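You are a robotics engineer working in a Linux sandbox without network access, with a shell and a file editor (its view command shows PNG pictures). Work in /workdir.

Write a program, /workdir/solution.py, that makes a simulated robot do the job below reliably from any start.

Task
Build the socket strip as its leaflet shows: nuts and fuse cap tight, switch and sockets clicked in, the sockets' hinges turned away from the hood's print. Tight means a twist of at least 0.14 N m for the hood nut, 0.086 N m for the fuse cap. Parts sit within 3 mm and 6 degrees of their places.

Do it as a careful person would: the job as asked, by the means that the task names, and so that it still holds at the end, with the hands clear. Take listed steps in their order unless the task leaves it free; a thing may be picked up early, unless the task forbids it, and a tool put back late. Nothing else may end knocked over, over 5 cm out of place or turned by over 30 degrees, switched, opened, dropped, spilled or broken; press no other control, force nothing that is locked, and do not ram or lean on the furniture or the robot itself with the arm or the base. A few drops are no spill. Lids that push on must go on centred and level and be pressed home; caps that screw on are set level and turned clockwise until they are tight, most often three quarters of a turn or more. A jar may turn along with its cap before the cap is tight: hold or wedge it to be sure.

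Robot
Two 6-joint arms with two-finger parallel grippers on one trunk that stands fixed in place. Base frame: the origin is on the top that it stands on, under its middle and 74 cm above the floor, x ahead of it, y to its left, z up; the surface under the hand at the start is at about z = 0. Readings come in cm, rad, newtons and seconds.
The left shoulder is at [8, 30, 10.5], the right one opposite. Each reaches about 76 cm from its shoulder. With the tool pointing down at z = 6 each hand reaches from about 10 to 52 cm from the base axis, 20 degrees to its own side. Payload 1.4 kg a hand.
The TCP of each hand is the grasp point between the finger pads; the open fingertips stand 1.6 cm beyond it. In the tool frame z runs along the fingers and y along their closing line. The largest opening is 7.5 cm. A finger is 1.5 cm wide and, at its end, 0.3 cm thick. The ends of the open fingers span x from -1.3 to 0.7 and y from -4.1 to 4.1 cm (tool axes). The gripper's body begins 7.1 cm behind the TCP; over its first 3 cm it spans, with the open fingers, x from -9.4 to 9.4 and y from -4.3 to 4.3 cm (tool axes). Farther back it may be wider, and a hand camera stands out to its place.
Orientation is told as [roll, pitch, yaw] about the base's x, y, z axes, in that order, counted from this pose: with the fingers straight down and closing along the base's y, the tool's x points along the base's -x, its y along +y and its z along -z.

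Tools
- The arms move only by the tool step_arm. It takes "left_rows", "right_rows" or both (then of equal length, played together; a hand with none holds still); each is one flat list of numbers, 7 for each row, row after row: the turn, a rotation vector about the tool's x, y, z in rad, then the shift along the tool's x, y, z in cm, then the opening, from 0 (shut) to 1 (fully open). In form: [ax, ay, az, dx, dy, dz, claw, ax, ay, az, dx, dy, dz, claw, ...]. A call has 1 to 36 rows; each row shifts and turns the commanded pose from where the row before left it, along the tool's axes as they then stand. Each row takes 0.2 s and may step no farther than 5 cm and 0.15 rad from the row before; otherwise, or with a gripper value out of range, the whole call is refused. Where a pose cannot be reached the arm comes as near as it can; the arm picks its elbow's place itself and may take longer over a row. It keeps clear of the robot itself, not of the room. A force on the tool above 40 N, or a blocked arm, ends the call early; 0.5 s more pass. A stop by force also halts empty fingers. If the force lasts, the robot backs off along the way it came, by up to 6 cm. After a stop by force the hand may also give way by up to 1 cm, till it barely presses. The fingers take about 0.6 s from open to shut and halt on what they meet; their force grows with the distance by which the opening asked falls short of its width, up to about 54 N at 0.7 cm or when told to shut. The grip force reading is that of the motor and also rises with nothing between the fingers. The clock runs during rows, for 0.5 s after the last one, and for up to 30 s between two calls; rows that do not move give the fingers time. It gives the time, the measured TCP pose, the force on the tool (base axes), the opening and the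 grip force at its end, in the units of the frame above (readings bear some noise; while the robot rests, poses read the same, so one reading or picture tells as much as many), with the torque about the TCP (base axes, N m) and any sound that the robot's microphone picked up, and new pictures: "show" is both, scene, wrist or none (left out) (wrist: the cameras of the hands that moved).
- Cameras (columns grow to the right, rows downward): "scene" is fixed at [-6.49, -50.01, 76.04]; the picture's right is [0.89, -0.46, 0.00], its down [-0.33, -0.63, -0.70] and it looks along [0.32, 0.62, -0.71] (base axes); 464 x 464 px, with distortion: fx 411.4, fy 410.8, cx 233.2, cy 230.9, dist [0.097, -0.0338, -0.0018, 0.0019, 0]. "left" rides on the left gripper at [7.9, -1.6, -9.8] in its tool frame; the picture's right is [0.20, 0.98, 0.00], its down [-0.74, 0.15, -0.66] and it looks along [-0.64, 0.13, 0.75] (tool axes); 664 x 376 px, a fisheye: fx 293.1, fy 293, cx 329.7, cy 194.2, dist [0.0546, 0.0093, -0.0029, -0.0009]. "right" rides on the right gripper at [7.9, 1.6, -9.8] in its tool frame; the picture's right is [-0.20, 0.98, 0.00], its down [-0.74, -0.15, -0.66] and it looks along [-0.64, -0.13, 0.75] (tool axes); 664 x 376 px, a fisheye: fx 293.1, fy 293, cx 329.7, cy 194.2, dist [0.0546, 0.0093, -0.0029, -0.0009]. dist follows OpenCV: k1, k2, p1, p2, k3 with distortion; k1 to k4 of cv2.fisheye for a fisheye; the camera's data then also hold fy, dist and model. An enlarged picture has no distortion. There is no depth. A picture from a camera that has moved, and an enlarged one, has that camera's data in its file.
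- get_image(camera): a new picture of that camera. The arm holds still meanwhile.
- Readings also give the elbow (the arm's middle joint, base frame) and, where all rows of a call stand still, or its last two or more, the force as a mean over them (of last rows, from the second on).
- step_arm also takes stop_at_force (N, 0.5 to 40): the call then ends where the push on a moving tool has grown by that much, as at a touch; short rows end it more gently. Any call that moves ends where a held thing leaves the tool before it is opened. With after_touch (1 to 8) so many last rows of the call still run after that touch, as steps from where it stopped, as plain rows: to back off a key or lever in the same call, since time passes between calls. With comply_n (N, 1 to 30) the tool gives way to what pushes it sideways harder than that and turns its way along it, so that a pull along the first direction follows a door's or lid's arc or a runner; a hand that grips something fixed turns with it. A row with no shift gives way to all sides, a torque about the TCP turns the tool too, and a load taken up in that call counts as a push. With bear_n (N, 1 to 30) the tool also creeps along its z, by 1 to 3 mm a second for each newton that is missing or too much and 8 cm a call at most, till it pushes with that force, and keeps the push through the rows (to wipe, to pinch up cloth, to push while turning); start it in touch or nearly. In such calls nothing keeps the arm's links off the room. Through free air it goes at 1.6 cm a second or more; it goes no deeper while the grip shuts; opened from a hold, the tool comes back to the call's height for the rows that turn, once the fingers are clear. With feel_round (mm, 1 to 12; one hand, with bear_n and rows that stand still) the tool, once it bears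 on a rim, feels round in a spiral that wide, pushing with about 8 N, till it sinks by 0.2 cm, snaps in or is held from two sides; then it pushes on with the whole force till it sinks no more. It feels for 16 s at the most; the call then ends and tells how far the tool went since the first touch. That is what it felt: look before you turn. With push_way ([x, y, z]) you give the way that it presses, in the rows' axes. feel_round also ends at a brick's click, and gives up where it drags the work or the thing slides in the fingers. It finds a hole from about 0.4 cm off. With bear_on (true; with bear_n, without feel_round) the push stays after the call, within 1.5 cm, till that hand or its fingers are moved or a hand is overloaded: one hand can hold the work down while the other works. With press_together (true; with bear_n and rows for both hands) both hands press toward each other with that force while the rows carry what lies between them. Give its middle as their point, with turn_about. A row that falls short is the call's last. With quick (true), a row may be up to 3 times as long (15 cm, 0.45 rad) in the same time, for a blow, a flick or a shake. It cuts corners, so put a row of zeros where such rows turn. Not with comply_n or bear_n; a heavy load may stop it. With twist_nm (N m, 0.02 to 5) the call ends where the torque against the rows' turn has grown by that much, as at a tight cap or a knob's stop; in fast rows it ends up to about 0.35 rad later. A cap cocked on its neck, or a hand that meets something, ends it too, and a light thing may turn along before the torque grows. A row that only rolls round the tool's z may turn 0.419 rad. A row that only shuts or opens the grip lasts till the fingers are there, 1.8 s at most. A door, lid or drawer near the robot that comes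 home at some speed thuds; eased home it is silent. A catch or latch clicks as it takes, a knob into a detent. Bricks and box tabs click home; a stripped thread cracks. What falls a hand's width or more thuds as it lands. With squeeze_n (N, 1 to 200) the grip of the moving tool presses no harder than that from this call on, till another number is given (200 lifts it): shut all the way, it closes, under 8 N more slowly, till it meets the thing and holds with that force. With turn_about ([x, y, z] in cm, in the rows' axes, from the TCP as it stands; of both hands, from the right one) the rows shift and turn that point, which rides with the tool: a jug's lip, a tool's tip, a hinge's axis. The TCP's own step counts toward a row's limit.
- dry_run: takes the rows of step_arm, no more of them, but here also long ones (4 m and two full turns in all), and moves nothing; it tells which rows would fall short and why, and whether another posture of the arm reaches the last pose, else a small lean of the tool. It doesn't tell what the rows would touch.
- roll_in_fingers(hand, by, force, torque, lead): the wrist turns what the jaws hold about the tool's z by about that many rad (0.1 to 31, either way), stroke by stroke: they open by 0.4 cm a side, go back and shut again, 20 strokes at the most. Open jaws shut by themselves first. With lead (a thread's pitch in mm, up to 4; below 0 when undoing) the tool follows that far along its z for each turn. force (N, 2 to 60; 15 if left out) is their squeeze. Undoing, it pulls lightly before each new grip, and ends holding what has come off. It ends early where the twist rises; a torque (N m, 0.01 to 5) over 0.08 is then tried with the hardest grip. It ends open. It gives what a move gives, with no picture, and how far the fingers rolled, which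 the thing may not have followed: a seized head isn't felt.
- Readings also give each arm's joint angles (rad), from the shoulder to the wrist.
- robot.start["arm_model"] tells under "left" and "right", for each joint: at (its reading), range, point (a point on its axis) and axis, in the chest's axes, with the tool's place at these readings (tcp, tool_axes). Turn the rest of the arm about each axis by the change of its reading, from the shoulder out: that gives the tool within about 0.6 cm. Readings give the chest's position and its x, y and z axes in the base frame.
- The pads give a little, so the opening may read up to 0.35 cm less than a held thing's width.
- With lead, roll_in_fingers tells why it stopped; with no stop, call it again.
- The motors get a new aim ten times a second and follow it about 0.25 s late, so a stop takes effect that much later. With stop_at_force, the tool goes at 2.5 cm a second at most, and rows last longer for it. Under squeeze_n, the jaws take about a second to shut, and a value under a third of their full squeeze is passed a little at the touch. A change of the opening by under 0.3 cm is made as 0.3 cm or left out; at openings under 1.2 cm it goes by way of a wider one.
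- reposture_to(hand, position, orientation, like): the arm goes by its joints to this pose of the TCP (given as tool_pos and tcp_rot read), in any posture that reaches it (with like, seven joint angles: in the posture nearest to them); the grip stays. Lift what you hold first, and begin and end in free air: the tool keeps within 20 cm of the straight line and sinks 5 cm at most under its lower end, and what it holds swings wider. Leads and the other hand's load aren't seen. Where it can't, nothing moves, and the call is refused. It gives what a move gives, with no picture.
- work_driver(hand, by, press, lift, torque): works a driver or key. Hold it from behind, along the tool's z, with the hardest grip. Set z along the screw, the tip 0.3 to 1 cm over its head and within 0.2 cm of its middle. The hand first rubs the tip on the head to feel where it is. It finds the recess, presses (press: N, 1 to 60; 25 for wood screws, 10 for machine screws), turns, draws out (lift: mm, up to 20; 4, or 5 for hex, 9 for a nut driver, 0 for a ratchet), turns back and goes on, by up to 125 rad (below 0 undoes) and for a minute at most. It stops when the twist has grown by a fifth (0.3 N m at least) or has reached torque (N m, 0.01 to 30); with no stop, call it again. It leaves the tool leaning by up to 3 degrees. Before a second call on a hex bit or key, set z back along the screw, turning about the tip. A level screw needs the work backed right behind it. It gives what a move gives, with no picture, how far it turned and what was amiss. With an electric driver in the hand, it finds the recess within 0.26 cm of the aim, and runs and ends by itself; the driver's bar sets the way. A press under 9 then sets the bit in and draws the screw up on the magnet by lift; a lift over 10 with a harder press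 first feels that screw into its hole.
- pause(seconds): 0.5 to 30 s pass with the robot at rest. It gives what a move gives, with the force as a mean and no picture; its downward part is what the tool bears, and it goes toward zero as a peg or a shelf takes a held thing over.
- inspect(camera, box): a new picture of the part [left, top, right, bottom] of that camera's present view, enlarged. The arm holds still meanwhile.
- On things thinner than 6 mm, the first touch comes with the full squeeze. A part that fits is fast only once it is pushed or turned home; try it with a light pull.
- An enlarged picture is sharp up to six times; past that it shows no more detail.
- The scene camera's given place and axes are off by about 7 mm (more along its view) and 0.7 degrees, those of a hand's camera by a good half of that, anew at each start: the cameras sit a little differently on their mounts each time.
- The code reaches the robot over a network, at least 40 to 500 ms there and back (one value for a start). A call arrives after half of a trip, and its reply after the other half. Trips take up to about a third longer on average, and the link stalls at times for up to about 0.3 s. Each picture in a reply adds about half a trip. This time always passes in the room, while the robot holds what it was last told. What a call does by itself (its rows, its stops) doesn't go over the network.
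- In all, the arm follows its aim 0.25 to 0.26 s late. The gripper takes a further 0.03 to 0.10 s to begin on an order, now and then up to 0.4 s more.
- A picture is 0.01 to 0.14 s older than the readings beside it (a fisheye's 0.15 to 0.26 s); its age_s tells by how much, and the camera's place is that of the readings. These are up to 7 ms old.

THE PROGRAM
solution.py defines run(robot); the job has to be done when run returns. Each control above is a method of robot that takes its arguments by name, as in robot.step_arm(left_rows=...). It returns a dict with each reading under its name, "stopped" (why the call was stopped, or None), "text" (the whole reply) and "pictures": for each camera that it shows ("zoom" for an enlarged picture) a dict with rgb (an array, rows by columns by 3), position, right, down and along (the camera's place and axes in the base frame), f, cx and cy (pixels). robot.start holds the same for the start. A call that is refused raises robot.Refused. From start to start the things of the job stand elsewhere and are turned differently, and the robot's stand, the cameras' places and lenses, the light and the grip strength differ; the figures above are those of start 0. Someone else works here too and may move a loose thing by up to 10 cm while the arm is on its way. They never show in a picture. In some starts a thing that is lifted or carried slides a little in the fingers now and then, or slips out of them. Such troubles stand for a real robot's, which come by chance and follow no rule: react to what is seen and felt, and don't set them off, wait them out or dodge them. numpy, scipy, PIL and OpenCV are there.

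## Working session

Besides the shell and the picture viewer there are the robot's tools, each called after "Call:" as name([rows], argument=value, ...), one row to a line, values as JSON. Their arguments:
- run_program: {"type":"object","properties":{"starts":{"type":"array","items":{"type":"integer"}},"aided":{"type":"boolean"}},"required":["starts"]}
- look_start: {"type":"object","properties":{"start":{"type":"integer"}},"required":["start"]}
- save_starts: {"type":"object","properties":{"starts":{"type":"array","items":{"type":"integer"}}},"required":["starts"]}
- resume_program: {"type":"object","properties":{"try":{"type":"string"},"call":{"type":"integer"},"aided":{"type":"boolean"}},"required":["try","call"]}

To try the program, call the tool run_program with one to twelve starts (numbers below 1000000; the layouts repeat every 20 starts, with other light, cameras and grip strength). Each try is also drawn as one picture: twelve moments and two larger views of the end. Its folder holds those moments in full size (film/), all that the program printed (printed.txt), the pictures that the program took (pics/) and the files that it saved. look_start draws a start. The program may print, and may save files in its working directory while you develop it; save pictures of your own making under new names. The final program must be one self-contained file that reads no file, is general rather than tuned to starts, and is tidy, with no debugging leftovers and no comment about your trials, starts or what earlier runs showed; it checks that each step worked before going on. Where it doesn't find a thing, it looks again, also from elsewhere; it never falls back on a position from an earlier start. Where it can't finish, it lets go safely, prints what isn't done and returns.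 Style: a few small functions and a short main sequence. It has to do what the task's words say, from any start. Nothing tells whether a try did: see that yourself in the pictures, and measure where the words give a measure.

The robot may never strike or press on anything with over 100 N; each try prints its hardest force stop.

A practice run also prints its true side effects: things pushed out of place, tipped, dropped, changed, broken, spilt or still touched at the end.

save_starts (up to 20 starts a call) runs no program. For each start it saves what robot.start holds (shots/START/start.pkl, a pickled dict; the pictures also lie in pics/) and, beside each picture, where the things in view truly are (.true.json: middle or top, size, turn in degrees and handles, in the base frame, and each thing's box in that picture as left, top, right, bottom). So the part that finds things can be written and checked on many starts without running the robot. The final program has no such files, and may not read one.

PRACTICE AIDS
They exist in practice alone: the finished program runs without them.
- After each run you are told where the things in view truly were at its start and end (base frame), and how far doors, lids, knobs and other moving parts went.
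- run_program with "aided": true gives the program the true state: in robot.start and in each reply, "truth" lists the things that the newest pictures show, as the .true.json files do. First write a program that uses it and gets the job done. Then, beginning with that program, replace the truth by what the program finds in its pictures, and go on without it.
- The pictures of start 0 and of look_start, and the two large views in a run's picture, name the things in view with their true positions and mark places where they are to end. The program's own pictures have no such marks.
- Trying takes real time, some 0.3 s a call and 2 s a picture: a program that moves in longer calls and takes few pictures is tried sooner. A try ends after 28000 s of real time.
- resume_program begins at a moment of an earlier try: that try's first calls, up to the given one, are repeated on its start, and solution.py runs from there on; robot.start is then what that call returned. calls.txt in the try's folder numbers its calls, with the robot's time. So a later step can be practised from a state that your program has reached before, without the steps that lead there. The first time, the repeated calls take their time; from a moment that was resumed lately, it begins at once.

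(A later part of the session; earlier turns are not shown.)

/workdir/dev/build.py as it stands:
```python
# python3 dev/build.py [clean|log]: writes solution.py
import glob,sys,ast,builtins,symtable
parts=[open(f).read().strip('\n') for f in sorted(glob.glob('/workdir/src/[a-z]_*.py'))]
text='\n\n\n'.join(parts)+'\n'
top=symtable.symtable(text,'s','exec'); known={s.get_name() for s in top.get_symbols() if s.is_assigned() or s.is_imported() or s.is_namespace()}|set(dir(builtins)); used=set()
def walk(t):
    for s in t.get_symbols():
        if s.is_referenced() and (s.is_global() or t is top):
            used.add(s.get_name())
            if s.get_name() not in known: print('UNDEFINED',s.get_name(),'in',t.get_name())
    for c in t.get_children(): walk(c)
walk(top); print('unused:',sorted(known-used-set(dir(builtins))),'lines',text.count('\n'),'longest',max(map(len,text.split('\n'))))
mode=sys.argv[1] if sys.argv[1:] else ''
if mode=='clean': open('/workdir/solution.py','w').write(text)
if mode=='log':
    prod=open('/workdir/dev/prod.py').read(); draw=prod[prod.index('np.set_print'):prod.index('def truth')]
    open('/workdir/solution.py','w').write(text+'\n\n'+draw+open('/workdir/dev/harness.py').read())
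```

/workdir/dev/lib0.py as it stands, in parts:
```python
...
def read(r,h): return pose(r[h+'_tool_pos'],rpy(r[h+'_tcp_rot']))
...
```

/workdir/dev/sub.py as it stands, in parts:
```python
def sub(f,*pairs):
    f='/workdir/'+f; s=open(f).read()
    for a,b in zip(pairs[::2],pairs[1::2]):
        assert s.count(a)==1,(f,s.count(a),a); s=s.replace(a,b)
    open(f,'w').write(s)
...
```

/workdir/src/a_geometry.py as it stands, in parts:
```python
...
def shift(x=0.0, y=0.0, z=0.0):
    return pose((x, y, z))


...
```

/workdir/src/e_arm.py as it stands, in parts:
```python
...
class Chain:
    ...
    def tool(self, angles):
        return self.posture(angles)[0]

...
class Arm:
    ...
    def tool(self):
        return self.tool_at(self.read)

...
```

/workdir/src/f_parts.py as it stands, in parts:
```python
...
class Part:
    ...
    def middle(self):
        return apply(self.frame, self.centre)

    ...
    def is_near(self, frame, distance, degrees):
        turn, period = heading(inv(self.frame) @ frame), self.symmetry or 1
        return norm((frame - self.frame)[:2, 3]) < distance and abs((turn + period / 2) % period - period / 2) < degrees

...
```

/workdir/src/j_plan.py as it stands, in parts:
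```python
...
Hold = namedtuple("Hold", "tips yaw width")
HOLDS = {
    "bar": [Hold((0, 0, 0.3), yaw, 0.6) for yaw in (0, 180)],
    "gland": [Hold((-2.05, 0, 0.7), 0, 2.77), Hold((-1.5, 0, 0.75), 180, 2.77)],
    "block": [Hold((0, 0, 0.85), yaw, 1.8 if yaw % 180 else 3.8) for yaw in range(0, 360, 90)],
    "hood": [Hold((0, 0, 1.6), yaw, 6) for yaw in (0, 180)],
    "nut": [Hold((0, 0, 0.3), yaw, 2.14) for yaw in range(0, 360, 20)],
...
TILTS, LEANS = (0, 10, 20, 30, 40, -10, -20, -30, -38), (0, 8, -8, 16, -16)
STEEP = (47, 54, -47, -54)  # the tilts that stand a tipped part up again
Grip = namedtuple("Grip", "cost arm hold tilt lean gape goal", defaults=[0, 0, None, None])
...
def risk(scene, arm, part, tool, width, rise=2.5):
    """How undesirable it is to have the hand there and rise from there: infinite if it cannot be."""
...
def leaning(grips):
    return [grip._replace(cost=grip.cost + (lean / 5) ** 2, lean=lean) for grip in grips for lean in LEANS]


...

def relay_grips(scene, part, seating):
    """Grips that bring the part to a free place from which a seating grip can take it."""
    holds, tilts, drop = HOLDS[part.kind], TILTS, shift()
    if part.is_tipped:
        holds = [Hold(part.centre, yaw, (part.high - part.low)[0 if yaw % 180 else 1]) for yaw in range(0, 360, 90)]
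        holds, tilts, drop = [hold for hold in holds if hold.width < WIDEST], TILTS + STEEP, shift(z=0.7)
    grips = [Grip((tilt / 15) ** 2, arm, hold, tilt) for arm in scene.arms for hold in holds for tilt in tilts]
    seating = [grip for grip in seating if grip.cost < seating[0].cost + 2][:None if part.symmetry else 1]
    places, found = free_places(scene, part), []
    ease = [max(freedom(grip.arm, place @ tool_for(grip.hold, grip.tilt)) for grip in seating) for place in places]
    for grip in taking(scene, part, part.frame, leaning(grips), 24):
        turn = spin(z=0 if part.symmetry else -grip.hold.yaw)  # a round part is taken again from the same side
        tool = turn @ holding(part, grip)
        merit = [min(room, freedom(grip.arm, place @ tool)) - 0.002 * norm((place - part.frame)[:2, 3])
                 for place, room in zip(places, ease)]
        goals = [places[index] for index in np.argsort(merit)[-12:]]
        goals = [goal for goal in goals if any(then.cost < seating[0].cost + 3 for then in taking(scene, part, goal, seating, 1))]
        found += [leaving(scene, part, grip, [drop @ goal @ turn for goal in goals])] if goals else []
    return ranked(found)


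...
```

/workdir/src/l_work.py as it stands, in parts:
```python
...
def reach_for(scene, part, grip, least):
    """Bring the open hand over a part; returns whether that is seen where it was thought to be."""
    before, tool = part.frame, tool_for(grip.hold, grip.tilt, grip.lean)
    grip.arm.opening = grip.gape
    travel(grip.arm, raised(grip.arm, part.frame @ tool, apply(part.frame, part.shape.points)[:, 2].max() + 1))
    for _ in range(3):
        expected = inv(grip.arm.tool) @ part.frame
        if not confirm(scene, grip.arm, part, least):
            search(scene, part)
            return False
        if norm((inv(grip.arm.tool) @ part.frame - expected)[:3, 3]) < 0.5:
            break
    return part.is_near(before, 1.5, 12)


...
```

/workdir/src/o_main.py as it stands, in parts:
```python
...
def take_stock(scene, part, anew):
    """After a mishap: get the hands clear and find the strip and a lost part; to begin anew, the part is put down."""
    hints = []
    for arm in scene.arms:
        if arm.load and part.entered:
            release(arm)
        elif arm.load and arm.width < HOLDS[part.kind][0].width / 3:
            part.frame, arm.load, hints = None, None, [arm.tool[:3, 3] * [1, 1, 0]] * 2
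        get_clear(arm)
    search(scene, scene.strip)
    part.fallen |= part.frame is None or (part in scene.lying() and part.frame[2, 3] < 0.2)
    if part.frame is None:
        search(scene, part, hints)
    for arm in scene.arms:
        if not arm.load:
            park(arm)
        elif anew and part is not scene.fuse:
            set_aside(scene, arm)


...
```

```bash
cd /workdir && export OMP_NUM_THREADS=1; sed -n '/^\[63\] RES ====/,/^\[71\]/p' runs/046_start282/trace.txt | cut -c1-200; echo; sed -n '/^\[6\] RES ====/,/^\[18\]/p' runs/046_start289/trace.txt | cut -c1-200; echo; sed -n '/^\[32\]/,/^\[40\]/p;/^\[54\]/,/^\[61\]/p' runs/046_start283/trace.txt | cut -c1-200
```

```text
[63] RES ==== CHECKPOINT nut
[64] step_arm {'left_rows': 17} t 120.9 [27.16, 34.34, 19.62] F [-0.1, -0.4, -1.7] w 1.29 
[65] dry_run {'right_rows': 18} t None None F None w None every row is in reach
[66] step_arm {'right_rows': 19} t 125.9 [52.44, -10.85, 3.4] F [3.9, 1.3, 1.2] w 3.51 
[67]   fit nut q=0.61 n=201 d=[ 0.45 -0.31  0.36] [-1.  -0.2  1.2]
[67]   spot nut q=0.65 n=198 (53.0 -10.1 0.4|-0)
[67]   fit nut q=0.65 n=198 d=[ 0.01 -0.    0.36] [ 0.6 -0.8  1.5]
[67]   fit nut q=0.64 n=197 d=[-0.03 -0.01  0.38] [ 0.2 -0.3  0.5]
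[68]   fit nut q=0.63 n=200 d=[-0.12 -0.02  0.12] [0.2 0.2 0.9]
[68]   spot nut q=0.63 n=200 (52.8 -10.2 0.1|2)
[68]   fit nut q=0.63 n=200 d=[-0.12 -0.02  0.12] [0.2 0.2 0.9]
[68]   fit nut q=0.64 n=199 d=[-0.1  -0.02  0.1 ] [0.  0.  0.4]
[68] RES pick nut (53.0 -10.2 0.0|1) right cost 3.4 yaw 260 tilt 20 lean 0 to (29.0 -5.4 0.0|130)
[69] step_arm {'right_rows': 10} t 129.7 [52.44, -10.83, 6.33] F [-5.1, -2.4, -2.7] w 3.51 
[70] step_arm {'right_rows': 8} t 132.0 [52.44, -10.87, 9.91] F [-6.7, -2.4, -1.7] w 3.51 
[70] RES ==== CHECKPOINT cap
[71] dry_run {'right_rows': 14} t None None F None w None every row is in reach

[6] RES ==== CHECKPOINT block
[7] step_arm {'left_rows': 1} t 13.5 [26.95, 35.14, 20.88] F [1.1, 1.7, 1.7] w 5.21 
[8] dry_run {'left_rows': 15} t None None F None w None every row is in reach
[9] step_arm {'left_rows': 16} t 17.6 [12.62, 37.7, 4.76] F [0.2, 0.1, 2.1] w 5.21 
[10]   fit block q=0.83 n=386 d=[-0.46  0.46  0.12] [2.1 1.2 0.3]
[10]   spot block q=0.83 n=386 (11.6 37.7 0.1|-1)
[10]   fit block q=0.83 n=386 d=[-0.46  0.46  0.12] [2.1 1.2 0.3]
[10]   fit block q=0.82 n=386 d=[-0.46  0.42  0.1 ] [0.5 1.1 0. ]
[11]   fit block q=0.83 n=377 d=[-0.    0.02  0.04] [0.5 0.7 0. ]
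[11]   spot block q=0.76 n=373 (12.3 37.2 -0.0|179)
[11]   fit block q=0.83 n=377 d=[-0.    0.02  0.04] [0.5 0.7 0. ]
[11]   fit block q=0.83 n=377 d=[0.   0.01 0.03] [ 0.   0.6 -0. ]
[11] RES pick block (12.1 37.3 0.0|-1) left cost 14.3 yaw 0 tilt -20 lean 16 to (19.0 47.6 0.0|120)
[12] step_arm {'left_rows': 1} t 20.1 [12.25, 37.95, 3.03] F [0.3, -1.1, 2.2] w 5.21 
[13] step_arm {'left_rows': 9} t 22.6 [12.22, 37.95, 2.86] F [0.3, -0.2, -0.1] w 5.21 
[14] step_arm {'left_rows': 1} t 23.5 [12.22, 37.95, 2.86] F [0.2, -0.9, 0.1] w 5.21 
[15] step_arm {'left_rows': 1, 'squeeze_n': 45} t 25.6 [12.05, 37.97, 3.06] F [-0.1, 1.1, 0.0] w 0.0 
[16] step_arm {'left_rows': 1} t 26.9 [12.08, 37.96, 3.03] F [0.0, 0.0, 1.0] w 4.81 
[16] RES FAILURE the left fingers missed their grip
[17] step_arm {'left_rows': 10} t 29.7 [12.03, 37.91, 5.9] F [1.3, 0.9, -0.9] w 4.81 
[18] step_arm {'left_rows': 8} t 32.0 [11.98, 37.86, 9.59] F [-0.3, -0.9, -2.2] w 4.81 

[32]   fit socket q=0.67 n=657 d=[-0.5  -0.31 -0.05] [ 0.2 -0.4 -0.4]
[32]   spot socket q=0.67 n=655 (47.9 -4.8 -0.0|-152)
[32]   fit socket q=0.67 n=657 d=[-0.5  -0.31 -0.05] [ 0.2 -0.4 -0.4]
[32]   fit socket q=0.66 n=657 d=[-0.5  -0.32 -0.05] [ 0.1 -0.2 -0.3]
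[33]   fit socket q=0.67 n=646 d=[-0.02 -0.    0.  ] [ 0.1 -0.4 -0. ]
[33]   spot socket q=0.67 n=645 (47.8 -4.9 0.0|-152)
[33]   fit socket q=0.67 n=646 d=[-0.02 -0.    0.  ] [ 0.1 -0.4 -0. ]
[33]   fit socket q=0.66 n=645 d=[-0.02 -0.    0.  ] [ 0.1 -0.2  0. ]
[33] RES pick socket (47.8 -4.9 0.0|-152) right cost 4.1 yaw 90 tilt 10 lean -8 to (41.0 -1.0 0.0|-30)
[34] step_arm {'right_rows': 1} t 67.2 [47.44, -4.29, 5.42] F [-3.1, -3.0, 0.8] w 5.71 
[35] step_arm {'right_rows': 9} t 69.5 [47.48, -4.24, 5.34] F [-2.9, -1.9, -0.2] w 5.71 
[36] step_arm {'right_rows': 1} t 70.3 [47.5, -4.27, 5.36] F [-0.6, -0.2, -0.1] w 5.71 
[37] step_arm {'right_rows': 1, 'squeeze_n': 45} t 72.5 [47.67, -4.11, 5.73] F [4.4, 2.5, 2.1] w 0.0 
[38] step_arm {'right_rows': 1} t 73.7 [47.57, -4.14, 5.67] F [-0.4, 0.4, 0.2] w 5.3 
[38] RES FAILURE the right fingers missed their grip
[39] step_arm {'right_rows': 10} t 76.2 [47.47, -4.27, 8.51] F [-1.5, -1.0, -1.2] w 5.3 
[40] step_arm {'right_rows': 6} t 78.0 [47.27, -4.36, 9.73] F [-3.5, -2.0, -1.6] w 5.3 
[54] step_arm {'right_rows': 33} t 118.4 [49.63, -3.01, 6.49] F [8.4, 5.1, 1.5] w 5.78 
[55]   fit socket q=0.66 n=631 d=[-0.06  0.12  0.12] [ 0.2 -0.2 -0.6]
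[55]   spot socket q=0.66 n=629 (50.3 -3.8 0.1|-144)
[55]   fit socket q=0.66 n=631 d=[-0.06  0.12  0.12] [ 0.2 -0.2 -0.6]
[55]   fit socket q=0.65 n=629 d=[-0.07  0.11  0.13] [ 0.1 -0.1 -0.5]
[55] RES pick socket (50.2 -3.8 0.0|-144) right cost 4.3 yaw 90 tilt 10 lean -8 to (41.0 -0.8 0.0|-30)
[56] step_arm {'right_rows': 1} t 120.8 [49.91, -3.17, 5.41] F [9.3, 6.1, 1.6] w 5.78 
[57] step_arm {'right_rows': 1} t 121.6 [49.7, -3.23, 5.16] F [-4.0, -2.6, -2.4] w 5.78 
[58] step_arm {'right_rows': 1, 'squeeze_n': 45} t 122.9 [49.74, -3.18, 5.28] F [-4.8, -2.1, 0.1] w 4.32 
[59] step_arm {'right_rows': 9} t 125.2 [50.19, -3.02, 12.26] F [0.4, -0.1, -0.9] w 0.0 stopped in row 6 (right hand): the held thing left the tool; the commanded pose is now the measured one
[59] RES    ! stopped in row 6 (right hand): the held thing left the tool; the commanded pose is now the measured one
[60] reposture_to {'hand': 'left'} t 126.0 [27.12, 34.76, 20.76] F [-0.3, 0.3, 0.7] w 7.5 
[61] reposture_to {'hand': 'right'} t 126.8 [50.22, -2.94, 12.29] F [0.4, 0.8, 0.6] w 0.0 
```

```bash
cd /workdir && cat src/c_shapes.py
```

```text
# ---------------------------------------------------------------- the shapes of the kit (cm)
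# The strip's x runs from the gland's end to the sockets' end; the hood's print is on its -y side.

MAT, GREY, FLOOR = (122, 134, 124), (110, 114, 117), (90, 94, 97)
BLACK, WHITE, STEEL, DARK = (46, 46, 46), (208, 206, 197), (290, 290, 285), (52, 51, 48)
BROWN, GREEN, BLUE, NAVY = (112, 68, 42), (54, 126, 54), (50, 74, 155), (46, 58, 147)
BRASS, ORANGE, RED, YELLOW = (190, 145, 50), (225, 110, 52), (198, 46, 38), (218, 175, 38)
WOOD, GLASS, NICKEL, SHADE = (155, 118, 76), (260, 245, 215), (190, 186, 180), (10, 10, 10)

STUDS, TUBE, SWITCH_X, SOCKET_XS = (-13.0, 14.0), -9.4, -6.2, (-1.4, 4.2, 9.8)
LANES = {"brown": (-2, BROWN), "green": (0, GREEN), "blue": (2, BLUE)}


def base_shape():
    solids = [box((-16.1, 16.05), both(3.25), (0.05, 0.3), FLOOR), box((15.85, 16.15), both(3.35), (0, 0.9), GREY),
              disc(0.7, (0.3, 5.03), BLACK, (TUBE, 0)), disc(0.36, (5.02, 5.032), SHADE, (TUBE, 0), 20)]
    for side in (-1, 1):
        solids += [box(xs, np.multiply(side, ys), zs, GREY) for xs, ys, zs in [
            (both(16.15), (3.05, 3.35), (0, 0.9)), ((-16.15, -15.85), (1.4, 3.35), (0, 0.9)),
            ((-15.38, -14.62), (1.35, 1.55), (0.3, 2.1)), ((-15.38, -15.19), (1, 1.55), (0.3, 2.1)),
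            ((-14.81, -14.62), (1, 1.55), (0.3, 2.1)), ((-7.32, -5.08), (1.95, 2.12), (0.3, 0.8))]]
        solids.append(box((SWITCH_X + 0.95 * side, SWITCH_X + 1.12 * side), both(2.12), (0.3, 0.8), GREY))
    for x in STUDS:
        solids += [disc(0.6, (0.3, 3.78), GREY, (x, 0), 20),
                   lathe([(0.25, 3.78), (0.25, 5.65), (0.12, 5.8)], STEEL, (x, 0), 14)]
    for y, colour in LANES.values():
        solids.append(box((-1, 9.4), (y - 0.3, y + 0.3), (0.29, 0.303), colour))
        for end, wall, mouth in ((-3.81, -3.64, -2.4), (12.21, 12.04, 10.8)):
            solids.append(box((end, wall), (y - 0.52, y + 0.52), (0.3, 0.88), GREY))
            solids += [box((end, mouth), (y + 0.35 * side, y + 0.52 * side), (0.3, 0.88), GREY) for side in (-1, 1)]
    return Shape(solids)


def hood_shape():
    plate = (3.6, 3.8)
    holes = [disc(0.315, plate, NICKEL, (x, 0), 16) for x in STUDS]
    holes += [disc(1.84, plate, NICKEL, (x, 0), 40) for x in SOCKET_XS]
    holes += [disc(0.75, plate, NICKEL, (TUBE, 0), 24), box((-15.8, -15.5), both(0.99), (0, 2.2), NICKEL),
              box((SWITCH_X - 1.04, SWITCH_X + 1.04), both(1.435), plate, NICKEL)]
    return Shape([box(both(15.5), both(2.7), (0.1, 3.602), (60, 62, 58)),
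                  box(both(15.8), both(3), (0, 3.8), WHITE), *map(hole, holes)])


def bar_shape(colour):
    clips = [box((x - 0.38, x + 0.38), both(0.18), (1.1, 1.38), BRASS) for x in (-5.6, 0, 5.6)]
    return Shape([box(both(7.8), both(0.295), (0, 1.1), colour), box(both(7.4), both(0.05), (1.1, 1.25), BRASS), *clips])


def block_shape():
    screws = [lathe([(0.257, 1.47), (0.18, 1.49)], WHITE, (x, y), 12) for x in both(0.4) for y in (-1.21, 0, 1.21)]
    return Shape([box(both(0.893), both(1.895), (0, 1.47), ORANGE), *screws])


def gland_shape():
    turned = [disc(0.89, (0.13, 0.85), BLACK), moved(spin(z=30), disc(1.385, (0.85, 1.75), BLACK, sides=6)),
              lathe([(1.134, 1.75), (1.02, 2.37), (0.63, 2.75)], BLACK)]
    return Shape([box(both(0.13), both(1.29), (0, 2.4), BLACK),
                  *(moved(shift(z=1.2) @ spin(y=-90), solid) for solid in turned)])


def nut_shape():
    head = lathe([(0.98, 0.23), (1.085, 0.34), (1.085, 1.14), (1.025, 1.2)], BLACK)
    return Shape([head, disc(0.5, (0, 0.23), BLACK, sides=12), disc(0.275, (1.19, 1.202), SHADE, sides=16)])


def cap_shape():
    return Shape([disc(0.97, (0, 1.6), YELLOW)])


def fuse_shape(side=NICKEL, top=DARK):
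    """Its metal ends mirror what is round them."""
    pieces = [(0.305, (0.62, 2.58), GLASS), (0.318, (0, 0.62), NICKEL), (0.318, (2.58, 3.19), side), (0.318, (3.19, 3.2), top)]
    return Shape([disc(*piece, sides=16) for piece in pieces])


def holder_shape():
    return Shape([box(both(1.78), both(1.78), (0, 1.38), WOOD)])


def switch_shape():
    rocker = [Solid(np.array([(x, y, z) for x in both(0.895) for y, z in ((0, 2), (end, 2), (0, 2.42), (end, top))]), RED)
              for end, top in ((-1.2, 2.43), (1.2, 2.66))]
    return Shape([box(both(0.975), both(1.39), (0, 1.78), BLACK), box(both(1.25), both(1.65), (1.78, 2), BLACK), *rocker])


def socket_shape():
    """The lid's hinge is on the +y side."""
    corners = [disc(0.49, (2.33, 2.65), NAVY, (x, y), 12).points for x in both(2.01) for y in both(2.01)]
    return Shape([Solid(np.vstack(corners), NAVY), disc(1.79, (1, 2.33), BLACK),
                  lathe([(2.175, 2.65), (2.175, 3.6), (1.85, 3.73)], NAVY, sides=36),
                  box(both(0.79), (2.03, 2.63), (3.27, 3.63), NAVY), box(both(0.81), (-2.68, -1.9), (3.28, 3.43), NAVY),
                  *(box((0.89 * side, 1.11 * side), (2, 2.62), (2.65, 3.57), NAVY) for side in (-1, 1)),
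                  *(hole(disc(0.2, (2.33, 2.65), NAVY, (x, y), 10)) for x in both(1.9) for y in both(1.9))])


def board(x, ys, z):
    """A leaflet that leans back by 30 degrees from its lower edge."""
    return Solid(np.array([(x + dx, y, z + dz) for y in ys for dx, dz in ((0, 0), (17.3, 0), (17.3, 30))]), WHITE)


def workplace_shapes():
    """The leaflet on its foot, the middle of whose front is the origin, and what stands to the left and right."""
    solids = [box((0, 20), both(21.6), (0, 2.8), WOOD), board(-0.5, both(21), 2.8),
              board(-11.3, (36.8, 80), 0), box((-38.5, -24.5), (36, 49.5), (0, 4), YELLOW),
              box((-35, -7), (-60, -35), (0, 2.5), GREY), box((0, 20), (-80, -44), (0, 9), WOOD)]
    return [Shape([solid]) for solid in solids]


def mount_shapes():
    """The robot's pole and the plates under its arms."""
    return [Shape([disc(4.9, (0, 8), DARK, sides=12), disc(2.5, (8, 50), DARK, sides=8)]),
            *(Shape([box((2.4, 9.4), (y - 10, y + 10), (0, 0.4), DARK)]) for y in both(30))]


# The space round the pole and the arms' feet that the robot keeps its hands out of.
TRUNK = Shape([disc(2.1, (0, 60), DARK, sides=12), disc(6, (0, 7), DARK, sides=16),
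               *(disc(7, (0, 14.8), DARK, (6, y), 16) for y in both(30)),
               *(box((2.1, 10.3), (y - 11.3, y + 11.3), (0, 7.2), DARK) for y in both(30))])

FINGERTIP = 1.6
FINGER = [(FINGERTIP, 0.5, -0.45, 0, 0.33), (-0.825, 0.44, -2.68, 0.055, 0.76), (-5, 0.65, -6.65, 0.39, 2.24)]


@functools.lru_cache(None)
def finger_shape(width):
    """Both fingers in the tool's frame; FINGER lists cuts as z, front x, back x, inner y and outer y."""
    return Shape([Solid(np.array([(x, side * (width / 2 + y), z) for z, front, back, inner, outer in cuts
                                  for x, y in ((front, inner), (front, outer), (back, inner), (back, inner + 0.25))]), DARK)
                  for side in (-1, 1) for cuts in (FINGER[:2], FINGER[1:])])


@functools.lru_cache(None)
def hand_shape(width):
    """The fingers with the gripper's body and camera."""
    fingers = finger_shape(width).solids
    roots = [solid.points[solid.points[:, 2] < -4] for solid in fingers]
    neck = Solid(np.vstack([*roots, box((-9.4, 1), both(4.3), [-7.1], DARK).points]), DARK)
    return Shape([*fingers, neck, box((-9.4, 10.5), both(4.3), (-12, -7.1), DARK)])
```

```bash
cd /workdir && for r in runs/044_* runs/040_*; do grep -h -A2 'pick .* lean -\?[1-9]' $r/res.txt | grep -v '^--' | grep -E 'pick|grip off|FAIL' | cut -c1-150 | sed "s/^/${r#runs/} /" ; done | grep -A1 'lean -\?[1-9]' | grep -v '^--' | cut -c1-150 | head -70
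```

```text
044_start244 [168 363s] pick block (52.7 25.9 0.0|116) left cost 11.6 yaw 270 tilt 30 lean 8 to (37.0 7.9 0.0|60)
044_start244 [173 371s]    grip off (+1 -7 -7|+0.3 +1.3 -1.5) w 1.7
044_start245 [109 212s] pick blue bar (53.7 13.7 0.0|92) left cost 15.8 yaw 180 tilt 0 lean -8 to (34.3 8.1 0.9|85)
044_start245 [115 222s]    grip off (-26 +1 +1|+0.1 +0.4 -0.2) w 0.49
044_start248 [131 294s] pick gland (14.2 27.5 0.0|107) left cost 17.9 yaw 180 tilt 0 lean 16 to (23.0 28.5 0.0|-120)
044_start248 [136 305s]    grip off (+8 -9 +20|+0.9 +0.2 -0.0) w 2.54
044_start249 [162 332s] pick block (11.6 37.2 0.0|-0) left cost 13.7 yaw 0 tilt -10 lean 8 to (17.0 47.1 0.0|150)
044_start249 [167 340s]    grip off (+5 +1 -22|+0.2 -0.7 +1.2) w 3.7
044_start249 [328 784s] pick nut (11.5 23.1 0.0|2) left cost 17.3 yaw 0 tilt -10 lean -8 to (19.0 17.2 0.0|-120)
044_start249 [333 791s]    grip off (+5 +1 -8|+0.4 -0.1 +0.1) w 2.16
044_start252 [588 1397s] pick socket (17.5 31.8 0.0|159) left cost 8.1 yaw 270 tilt -10 lean -8 to (17.0 42.3 0.0|60)
044_start252 [593 1412s]    grip off (+8 -26 +8|+0.0 -2.0 +6.5) w 4.29
044_start253 [141 329s] pick gland (15.6 26.9 0.0|27) left cost 15.8 yaw 0 tilt -10 lean -8 to (23.0 26.8 0.0|-90)
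044_start253 [146 340s]    grip off (-7 -12 +3|+0.8 +1.6 -2.8) w 2.62
044_start253 [221 531s] pick nut (13.9 31.6 0.0|5) left cost 19.8 yaw 80 tilt -30 lean -8 to (21.0 31.8 0.0|-170)
044_start253 [227 543s]    grip off (-1 -6 -9|+0.2 +0.0 +0.0) w 2.1
044_start255 [70 132s] pick brown bar (13.1 41.0 0.0|102) left cost 13.2 yaw 0 tilt 0 lean -8 to (30.7 15.2 0.9|-79)
044_start255 [75 139s]    grip off (+24 +1 -9|+0.2 -1.0 -0.2) w 0.49
044_start259 [245 447s] pick blue bar (4.5 16.2 0.0|154) left cost 12.4 yaw 0 tilt 0 lean 8 to (28.1 2.0 0.9|-91)
044_start259 [250 454s]    grip off (-8 +4 -9|+0.4 +0.2 +0.3) w 0.5
040_start203 [525 1439s] pick socket (50.6 -7.2 0.0|-151) right cost 3.6 yaw 270 tilt 0 lean 8 to (33.0 -2.7 0.0|150)
040_start203 [531 1452s]    grip off (-8 +3 +7|-0.1 +2.0 -0.8) w 4.34
040_start209 [127 277s] pick gland (44.5 60.9 0.0|128) left cost 3.2 yaw 0 tilt 0 lean 8 to (35.0 55.2 0.0|120)
040_start209 [132 286s]    grip off (-5 +4 +8|+0.2 -1.4 -0.4) w 2.61
040_start209 [184 360s] pick block (11.6 37.3 0.0|179) left cost 7.0 yaw 180 tilt -15 lean 8 to (17.0 47.1 0.0|-30)
040_start209 [189 369s]    grip off (+12 -2 -2|+0.0 -0.1 +1.0) w 3.71
040_start216 [74 126s] pick brown bar (21.2 33.3 0.0|159) left cost 8.7 yaw 180 tilt 0 lean 8 to (28.7 7.8 0.9|90)
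040_start216 [78 131s]    grip off (-32 +1 -34|-0.5 +1.7 -0.1) w 0.49
040_start218 [112 220s] pick blue bar (14.1 16.6 0.0|101) left cost 8.8 yaw 180 tilt 0 lean 8 to (33.9 7.5 0.9|90)
040_start218 [117 228s]    grip off (+4 -2 -1|-0.6 +0.5 -0.3) w 0.49
```

```bash
cd /workdir && for s in 282 283 286 289 293; do awk '/RES DROP/{on=($0!~/tilt 0 /); if(on)print} on&&/spot [^b]|spot b[lr]|RES place [^b]|RES pick|FAILURE|  !/{print} /RESULT/{on=0}' runs/046_start$s/trace.txt | cut -c1-140; echo; done
```

```text
[21] RES DROP blue bar fell [31. 27.  2.] tilt 7 foot [0.0, 3.2]
[31]   spot blue bar q=0.00 n=0 None
[35]   spot blue bar q=0.76 n=324 (31.5 27.7 1.2|162)
[39] RES pick blue bar (31.5 27.6 0.8|162) left cost 3.3 yaw 180 tilt 10 lean 0 to (27.0 40.7 0.0|180)
[53] RES pick blue bar (27.1 40.7 0.0|179) left cost 4.6 yaw 180 tilt 0 lean 0 to (35.0 10.3 0.9|82)
[165] RES DROP gland fell [25. 26.  1.] tilt 116 foot [-0.8, 3.4]
[173]   spot gland q=0.36 n=273 (26.5 24.5 2.9|-32)
[178]   spot gland q=0.45 n=359 (25.4 25.2 0.6|3)
[178] RES place gland (25.4 25.2 0.4|3)
[187]   spot gland q=0.48 n=371 (25.3 25.3 0.9|-32)
[187] RES place gland (25.1 25.3 0.5|-32)
[194]   spot gland q=0.48 n=365 (25.3 25.3 0.8|-32)
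[194] RES place gland (25.1 25.3 0.5|-32)
[201]   spot gland q=0.47 n=369 (25.2 25.3 0.8|-32)
[201] RES place gland (25.1 25.3 0.5|-32)
[206] RES pick gland (24.9 25.5 0.5|-12) left cost 21.3 yaw 0 tilt 47 lean 0 to (25.0 30.5 0.7|60)
[211] RES FAILURE the left fingers missed their grip
[224]   spot gland q=0.56 n=333 (26.4 26.9 0.4|-18)
[224] RES place gland (26.6 26.9 0.9|-18)
[224] RES FAILURE no hand can take the gland
[231] RES FAILURE no hand can take the gland
[244] RES DROP green bar fell [46. 42.  0.] tilt 90 foot [0.0, 0.6]
[254]   spot green bar q=0.50 n=146 (46.1 41.6 0.2|1)
[254] RES place green bar (46.1 41.5 0.4|1)
[255] RES FAILURE no hand can take the green bar
[259] RES FAILURE no hand can take the green bar
[263] RES FAILURE no hand can take the green bar

[237] RES DROP green bar fell [19. 35.  0.] tilt 90 foot [0.0, 0.6]
[244]   spot green bar q=0.70 n=192 (19.3 36.5 -0.1|163)
[248]   spot green bar q=0.72 n=204 (19.2 36.0 0.5|166)
[248] RES place green bar (19.3 36.1 0.7|166)
[249] RES FAILURE no hand can take the green bar
[253] RES FAILURE no hand can take the green bar
[257] RES FAILURE no hand can take the green bar

[140] RES DROP socket fell [ 17. -10.   2.] tilt 68 foot [-0.9, 5.1]
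[149]   spot socket q=0.53 n=455 (18.1 -11.0 1.7|146)
[149] RES place socket (18.1 -11.1 1.5|146)
[154] RES pick socket (17.9 -11.0 1.4|142) right cost 13.1 yaw 0 tilt 47 lean 0 to (25.0 1.2 0.7|120)
[171]   spot socket q=0.54 n=724 (24.9 1.3 0.2|113)
[171] RES pick socket (25.0 1.2 0.0|114) left cost 1.4 yaw 90 tilt 0 lean 0 to (32.2 7.0 3.1|-86)

[32] RES DROP brown bar fell [36. 58.  1.] tilt 5 foot [0.0, 2.7]
[39]   spot brown bar q=0.75 n=220 (36.6 57.9 0.5|96)
[43]   spot brown bar q=0.80 n=240 (36.7 57.8 0.7|96)
[47] RES pick brown bar (36.4 58.0 0.6|96) left cost 4.9 yaw 0 tilt 0 lean 0 to (30.9 27.4 0.9|-96)
[75] RES DROP socket fell [22. 22.  2.] tilt 180 foot [0.2, 3.9]
[84]   spot socket q=0.37 n=449 (21.5 22.2 -1.1|88)
[88]   spot socket q=0.44 n=483 (21.2 22.4 -1.5|178)
[93]   spot socket q=0.52 n=518 (21.7 21.6 -1.0|87)
[93] RES place socket (21.7 21.6 -0.9|87)
[103]   spot socket q=0.43 n=340 (19.8 22.4 -1.2|177)
[107]   spot socket q=0.44 n=352 (21.4 23.9 -1.3|-2)
[113]   spot socket q=0.49 n=510 (21.6 21.6 -1.0|177)
[113] RES place socket (21.6 21.6 -0.9|177)
[121]   spot socket q=0.42 n=489 (21.4 22.3 -1.5|-92)
[126]   spot socket q=0.51 n=477 (21.7 21.6 -1.0|87)
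[126] RES place socket (21.6 21.6 -0.9|87)
[131] RES pick socket (21.5 22.2 -1.0|88) left cost 1.9 yaw 270 tilt -10 lean 0 to (23.0 19.5 0.0|150)
[136] RES FAILURE the left fingers missed their grip
[146] RES pick socket (21.5 22.0 -1.0|88) left cost 3.0 yaw 270 tilt -10 lean 0 to (23.0 33.5 0.0|-150)
[151] RES FAILURE the left fingers missed their grip
[161] RES pick socket (21.5 22.0 -1.0|88) left cost 2.7 yaw 270 tilt -10 lean 0 to (23.0 33.5 0.0|-150)
[166] RES FAILURE the left fingers missed their grip

[21] RES DROP nut fell [14. 32.  8.] tilt 5 foot [7.0, 8.4]
[78] RES DROP block fell [34. 50.  1.] tilt 180 foot [0.0, 1.5]
[86]   spot block q=0.42 n=187 (34.0 50.1 -0.6|-164)
[90]   spot block q=0.76 n=221 (33.5 50.1 3.9|108)
[91] RES FAILURE no hand can take the block
[95] RES FAILURE no hand can take the block
[99] RES FAILURE no hand can take the block
[205] RES DROP cap fell [25. 40.  1.] tilt 90 foot [-0.4, 2.3]
[213]   spot cap q=0.69 n=136 (25.4 39.4 1.1|-126)
[213] RES place cap (25.4 39.4 1.0|-126)
[219] RES pick cap (26.1 39.5 1.1|-3) left cost 24.0 yaw 180 tilt -47 lean 0 to (25.0 37.6 0.7|-60)
[228] RES    ! left hand out of reach, approached as far as the arm can: row 9 (row 9: the arm would meet the robot's body; short by 0.3 cm 
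[230] RES FAILURE the arm was stopped on its way
[250]   spot cap q=0.65 n=150 (17.2 15.9 0.0|-1)
[250] RES pick cap (17.1 15.9 0.0|-152) left cost 1.3 yaw 0 tilt 0 lean 0 to (32.2 39.0 5.0|-85)
[274] RES DROP socket fell [27.  3.  3.] tilt 109 foot [-0.3, 5.6]
[281]   spot socket q=0.00 n=0 None
[287]   spot socket q=0.42 n=303 (23.0 10.3 1.5|-42)
[293]   spot socket q=0.57 n=355 (22.6 10.1 1.6|53)
[293] RES place socket (22.6 10.1 1.4|53)
[298] RES pick socket (22.4 10.1 1.5|52) left cost 39.6 yaw 180 tilt -10 lean 16 to (25.0 3.8 0.7|-150)
[304] RES FAILURE the left fingers missed their grip
[319]   spot socket q=0.52 n=397 (26.3 9.6 -1.2|-40)
[319] RES place socket (26.2 9.6 -0.5|-40)
[322] RES pick socket (25.9 9.7 -0.7|-39) left cost 16.8 yaw 270 tilt -20 lean 0 to (31.0 7.8 0.0|150)
```

```bash
cd /workdir && cat dev/sub.py && python3 - <<'E'
exec(open('/workdir/dev/sub.py').read())
sub('j_plan','''def relay_grips(scene, part, seating):
    """Grips that bring the part to a free place from which a seating grip can take it."""
    holds, tilts, drop = HOLDS[part.kind], TILTS, shift()
    if part.is_tipped:
        holds = [Hold(part.centre, yaw, (part.high - part.low)[0 if yaw % 180 else 1]) for yaw in range(0, 360, 90)]
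        holds, tilts, drop = [hold for hold in holds if hold.width < WIDEST], TILTS + STEEP, shift(z=0.7)
    grips = [Grip((tilt / 15) ** 2, arm, hold, tilt) for arm in scene.arms for hold in holds for tilt in tilts]
''','''def relay_holds(part):
    """On the open table a part is held lower than for its seat: a socket by its flange, a tipped part by its middle."""
    if part.is_tipped:
        holds = [Hold(part.centre, yaw, (part.high - part.low)[0 if yaw % 180 else 1]) for yaw in range(0, 360, 90)]
        return [hold for hold in holds if hold.width < WIDEST]
    if part.kind == "socket":
        return [Hold((0, 0, 1.6), yaw, 5) for yaw in (90, 270)]
    return [hold._replace(tips=(*hold.tips[:2], max(hold.tips[2] - 0.4, 0.3))) for hold in HOLDS[part.kind]]


def relay_grips(scene, part, seating):
    """Grips that bring the part to a free place from which a seating grip can take it."""
    tilts, drop = (TILTS + STEEP, shift(z=0.7)) if part.is_tipped else (TILTS, shift())
    grips = [Grip((tilt / 15) ** 2, arm, hold, tilt) for arm in scene.arms for hold in relay_holds(part) for tilt in tilts]
''')
sub('j_plan','''    return [grip._replace(cost=grip.cost + (lean / 5) ** 2, lean=lean) for grip in grips for lean in LEANS]''',
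'''    """The grips with each lean that leaves both fingers on the part."""
    return [grip._replace(cost=grip.cost + (lean / 5) ** 2, lean=lean) for grip in grips for lean in LEANS
            if abs(lean) * grip.hold.width < 50]''')
sub('l_work','''    """Bring the open hand over a part; returns whether that is seen where it was thought to be."""''',
'''    """Bring the open hand over a part; returns whether that is seen where it was thought to be, and within reach."""''')
sub('l_work','''    return part.is_near(before, 1.5, 12)''','''    return part.is_near(before, 1.5, 12) and risk(scene, grip.arm, part, part.frame @ tool, grip.gape, 1.8) < np.inf''')
sub('o_main','''[arm.tool[:3, 3] * [1, 1, 0]] * 2''','''[arm.tool[:3, 3], arm.tool[:3, 3], part.middle]''')
E
export OMP_NUM_THREADS=1; python3 dev/build.py log; time python3 dev/plan_all.py
```

```text
def sub(f,*pairs):
    f='/workdir/'+f; s=open(f).read()
    for a,b in zip(pairs[::2],pairs[1::2]):
        assert s.count(a)==1,(f,s.count(a),a); s=s.replace(a,b)
    open(f,'w').write(s)
def cut(f,start,end,new):
    """replace from the text start up to (not including) the text end (None: to the end)"""
    f='/workdir/'+f; s=open(f).read(); assert s.count(start)==1,(f,s.count(start),start); i=s.index(start); j=len(s) if end is None else s.index(end,i+1)
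    open(f,'w').write(s[:i]+new+s[j:])
unused: ['_', 'run'] lines 2057 longest 130
0 bar:l-20,0/4>L4 bar:L1 bar:L4 gla:L1 blo:L1 hoo:L1 nut:L5t10 nut:R2 fus:L1 cap:L1 swi:L1 soc:L3 soc:r0,0/1>L1 soc:R2 cpu8
1 bar:l-20,0/3>L4 bar:L2 bar:L4 gla:L1 blo:L1 hoo:L1 nut:L2 nut:L1 fus:L5t10 cap:r20,0/2>L2 swi:L1 soc:r10,0/1>L1 soc:r0,0/1>L1 soc:l10,0/2>L1 cpu23
2 bar:L4 bar:L1 bar:L4 gla:L1 blo:L1 hoo:L1 nut:r20,0/3>L1 nut:R1 fus:L1 cap:L3 swi:L1 soc:r0,0/1>L1 soc:l10,0/2>L1 soc:R5 cpu15
3 bar:L4 bar:L6 bar:L4 gla:l10,0/1>L1 block? hoo:L1 nut:L1 nut:L1 fus:L1 cap:L6 swi:L1 soc:l0,0/1>L1 soc:L1 soc:r0,-8/3>L1 cpu12
4 bar:L4 bar:L14 bar:L4 gla:L4 blo:l30,8/8>L1 hoo:L1 nut:L1 nut:l20,0/2>L1 fus:L1 cap:l40,-8/16>L1 swi:l-30,0/11>L1 soc:r0,0/1>L1 soc:L1 soc:r0,0/1>L1 cpu29
5 bar:L4 bar:L5 bar:L23 gla:L1 blo:L3 hoo:L1 nut:L3 nut:L1 fus:L1 cap:L1 swi:r0,0/1>L1 soc:L6 soc:r10,0/2>L1 soc:R7 cpu13
6 bar:L4 bar:L1 bar:L4 gla:L1 blo:l-20,8/6>L1 hoo:L1 nut:L1 nut:R1 fus:L5 cap:L1 swi:L1 soc:L1 soc:r0,0/1>L1 soc:r0,0/1>R3 cpu13
7 bar:L4 bar:L2 bar:l-20,0/3>L4 gla:L2 blo:L3 hoo:L1 nut:L1 nut:L1 fus:L1 cap:r0,0/1>L2 swi:L5 soc:r0,0/1>L1 soc:r10,0/2>L1 soc:r10,0/1>L1 cpu22
8 bar:L4 bar:L1 bar:L4 gla:l0,8/8>L1 blo:l-20,0/5>L1 hoo:L1 nut:L1 nut:L1 fus:L1 cap:L3 swi:l10,0/1>L1 soc:L1 soc:L1 soc:l0,0/1>L1 cpu17
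9 bar:L5 bar:L1 bar:L4 gla:l0,8/3>L1 blo:l-20,16/14>L1 hoo:L1 nut:L1 nut:l-20,-8/11>L1 fus:L1 cap:L1 swi:l-20,8/7>L1 soc:L1 soc:L1 soc:l-20,0/3>L1 cpu25
10 bar:l-10,0/2>L4 bar:L1 bar:L4 gla:L1 blo:L1 hoo:L3 nut:r0,0/1>L1 nut:R1 fus:L4 cap:L1 swi:L1 soc:r0,0/1>L1 soc:r0,0/1>L1 soc:L2 cpu17
11 bar:L4 bar:L1 bar:l-38,0/8>L4 gla:L2 blo:L1 hoo:L1 nut:r20,0/4>L1 nut:R1 fus:L1 cap:L1 swi:l10,0/2>L1 soc:L1 soc:r0,0/1>L1 soc:r0,0/1>R3 cpu21
12 bar:L4 bar:L5 bar:L4 gla:l-20,0/4>L1 blo:L1 hoo:L1 nut:l30,0/10>L1 nut:l30,0/19>L1 fus:L1 cap:L2 swi:L3 soc:L7 soc:l-10,8/11>L1 soc:l0,0/1>L1 cpu24
13 bar:L4 bar:L1 bar:L9 gla:l-10,-8/7>L1 blo:L3 hoo:L1 nut:l-20,-8/12>L1 nut:l20,0/2>L1 fus:L1 cap:L1 swi:L1 soc:l0,0/1>L1 soc:L1 soc:l10,0/1>L1 cpu23
14 bar:l-20,0/3>L4 bar:L1 bar:L4 gla:L1 blo:L1 hoo:L1 nut:L1 nut:l-30,0/5>R1 fus:L1 cap:L1 swi:L2 soc:r0,0/1>L1 soc:r0,0/1>L1 soc:r10,0/1>L2 cpu21
15 bar:l-20,0/5>L4 bar:L1 bar:L4 gla:L2 blo:L1 hoo:L1 nut:L1 nut:L1 fus:L1 cap:L1 swi:L1 soc:r0,0/1>L1 soc:L3 soc:r10,0/1>L1 cpu11
16 bar:L9 bar:L1 bar:L4 gla:L1 blo:l20,8/10>L1 hoo:L1 nut:L6 nut:R1 fus:L1 cap:r0,0/1>L1 swi:L1 soc:L1 soc:r0,0/1>L1 soc:R2 cpu12
17 bar:L4 bar:L1 bar:L6 gla:L1 blo:L1 hoo:L1 nut:L1 nut? fus:L1 cap:L1 swi:L1 soc:r0,0/1>L1 soc:L1 soc:r10,0/2>L1 cpu10
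18 bar:L4 bar:L1 bar:l-20,0/3>L4 gla:L1 blo:L1 hoo:L2 nut:r0,0/1>L1 nut:R1 fus:L1 cap:L1 swi:r-30,0/5>L1 soc:r0,0/1>L1 soc:r0,0/1>L1 soc:R5 cpu21
19 bar:l-20,0/3>L4 bar:L1 bar:L13 gla:l20,0/2>L1 blo:L1 hoo:L1 nut:L1 nut:r-30,0/7>R1 fus:L4 cap:L1 swi:L1 soc:R2 soc:R1 soc:r10,0/1>R1 cpu19Traceback (most recent call last):
  File "<stdin>", line 2, in <module>
  File "<string>", line 2, in sub
FileNotFoundError: [Errno 2] No such file or directory: '/workdir/j_plan'

real	3m3.694s
user	5m56.564s
sys	0m1.090s
```

```bash
cd /workdir && python3 - <<'E'
exec(open('/workdir/dev/sub.py').read())
sub('src/j_plan.py','''def relay_grips(scene, part, seating):
    """Grips that bring the part to a free place from which a seating grip can take it."""
    holds, tilts, drop = HOLDS[part.kind], TILTS, shift()
    if part.is_tipped:
        holds = [Hold(part.centre, yaw, (part.high - part.low)[0 if yaw % 180 else 1]) for yaw in range(0, 360, 90)]
        holds, tilts, drop = [hold for hold in holds if hold.width < WIDEST], TILTS + STEEP, shift(z=0.7)
    grips = [Grip((tilt / 15) ** 2, arm, hold, tilt) for arm in scene.arms for hold in holds for tilt in tilts]
''','''def relay_holds(part):
    """On the open table a part is held lower than for its seat: a socket by its flange, a tipped part by its middle."""
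    if part.is_tipped:
        holds = [Hold(part.centre, yaw, (part.high - part.low)[0 if yaw % 180 else 1]) for yaw in range(0, 360, 90)]
        return [hold for hold in holds if hold.width < WIDEST]
    if part.kind == "socket":
        return [Hold((0, 0, 1.6), yaw, 5) for yaw in (90, 270)]
    return [hold._replace(tips=(*hold.tips[:2], max(hold.tips[2] - 0.4, 0.3))) for hold in HOLDS[part.kind]]


def relay_grips(scene, part, seating):
    """Grips that bring the part to a free place from which a seating grip can take it."""
    tilts, drop = (TILTS + STEEP, shift(z=0.7)) if part.is_tipped else (TILTS, shift())
    grips = [Grip((tilt / 15) ** 2, arm, hold, tilt) for arm in scene.arms for hold in relay_holds(part) for tilt in tilts]
''','''    return [grip._replace(cost=grip.cost + (lean / 5) ** 2, lean=lean) for grip in grips for lean in LEANS]''',
'''    """The grips with each lean that leaves both fingers on the part."""
    return [grip._replace(cost=grip.cost + (lean / 5) ** 2, lean=lean) for grip in grips for lean in LEANS
            if abs(lean) * grip.hold.width < 50]''')
sub('src/l_work.py','''    """Bring the open hand over a part; returns whether that is seen where it was thought to be."""''',
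'''    """Bring the open hand over a part; returns whether that is seen where it was thought to be, and within reach."""''',
'''    return part.is_near(before, 1.5, 12)''','''    return part.is_near(before, 1.5, 12) and risk(scene, grip.arm, part, part.frame @ tool, grip.gape, 1.8) < np.inf''')
sub('src/o_main.py','''[arm.tool[:3, 3] * [1, 1, 0]] * 2''','''[arm.tool[:3, 3] * [1, 1, 0]] * 2 + [part.middle]''')
E
export OMP_NUM_THREADS=1; python3 dev/build.py log && time python3 dev/plan_all.py 1 3 4 6 8 9 12 13 16 18
```

```text
unused: ['_', 'run'] lines 2066 longest 130
1 bar:l-20,0/3>L4 bar:L2 bar:L4 gla:L1 blo:L1 hoo:L1 nut:L2 nut:L1 fus:L5t10 cap:r20,0/2>L2 swi:L1 soc:r0,0/1>L1 soc:r0,0/1>L1 soc:l10,0/7>L1 cpu22
3 bar:L4 bar:L6 bar:L4 gla:l10,0/1>L1 block? hoo:L1 nut:L1 nut:L1 fus:L1 cap:L6 swi:L1 soc:l0,0/1>L1 soc:L1 soc:r0,-8/3>L1 cpu12
4 bar:L4 bar:L14 bar:L4 gla:L4 blo:l30,8/8>L1 hoo:L1 nut:L1 nut:l20,0/2>L1 fus:L1 cap:l40,0/14>L1 swi:l-30,0/11>L1 soc:r0,0/1>L1 soc:L1 soc:r0,0/1>L1 cpu28
6 bar:L4 bar:L1 bar:L4 gla:L1 blo:l-20,8/6>L1 hoo:L1 nut:L1 nut:R1 fus:L5 cap:L1 swi:L1 soc:L1 soc:r0,0/1>L1 soc:r0,0/1>R3 cpu13
8 bar:L4 bar:L1 bar:L4 gla:l0,8/10>L1 blo:l-20,0/5>L1 hoo:L1 nut:L1 nut:L1 fus:L1 cap:L3 swi:l10,0/1>L1 soc:L1 soc:L1 soc:l0,0/1>L1 cpu15
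9 bar:L5 bar:L1 bar:L4 gla:l0,0/3>L1 blo:l0,8/16>L1 hoo:L1 nut:L1 nut:l-20,-8/11>L1 fus:L1 cap:L1 swi:l-20,8/7>L1 soc:L1 soc:L1 soc:l-20,0/4>L1 cpu22
12 bar:L4 bar:L5 bar:L4 gla:l-20,0/4>L1 blo:L1 hoo:L1 nut:l30,0/10>L1 nut:l30,0/19>L1 fus:L1 cap:L2 swi:L3 soc:L7 soc:l-10,8/13>L1 soc:l0,0/1>L1 cpu24
13 bar:L4 bar:L1 bar:L9 gla:L12 blo:L3 hoo:L1 nut:l-20,-8/12>L1 nut:l20,0/2>L1 fus:L1 cap:L1 swi:L1 soc:l0,0/1>L1 soc:L1 soc:l10,0/1>L1 cpu23
16 bar:L9 bar:L1 bar:L4 gla:L1 blo:l20,8/11>L1 hoo:L1 nut:L6 nut:R1 fus:L1 cap:r0,0/1>L1 swi:L1 soc:L1 soc:r0,0/1>L1 soc:R2 cpu10
18 bar:L4 bar:L1 bar:l-20,0/3>L4 gla:L1 blo:L1 hoo:L2 nut:r0,0/1>L1 nut:R1 fus:L1 cap:L1 swi:r-30,0/6>L1 soc:r0,0/1>L1 soc:r0,0/1>L1 soc:R5 cpu20
real	1m52.194s
user	3m10.926s
sys	0m0.594s
```

```bash
cd /workdir && cp -r src dev/old/src047 && cp solution.py dev/old/solution047.py
```

```text
(no output)
```

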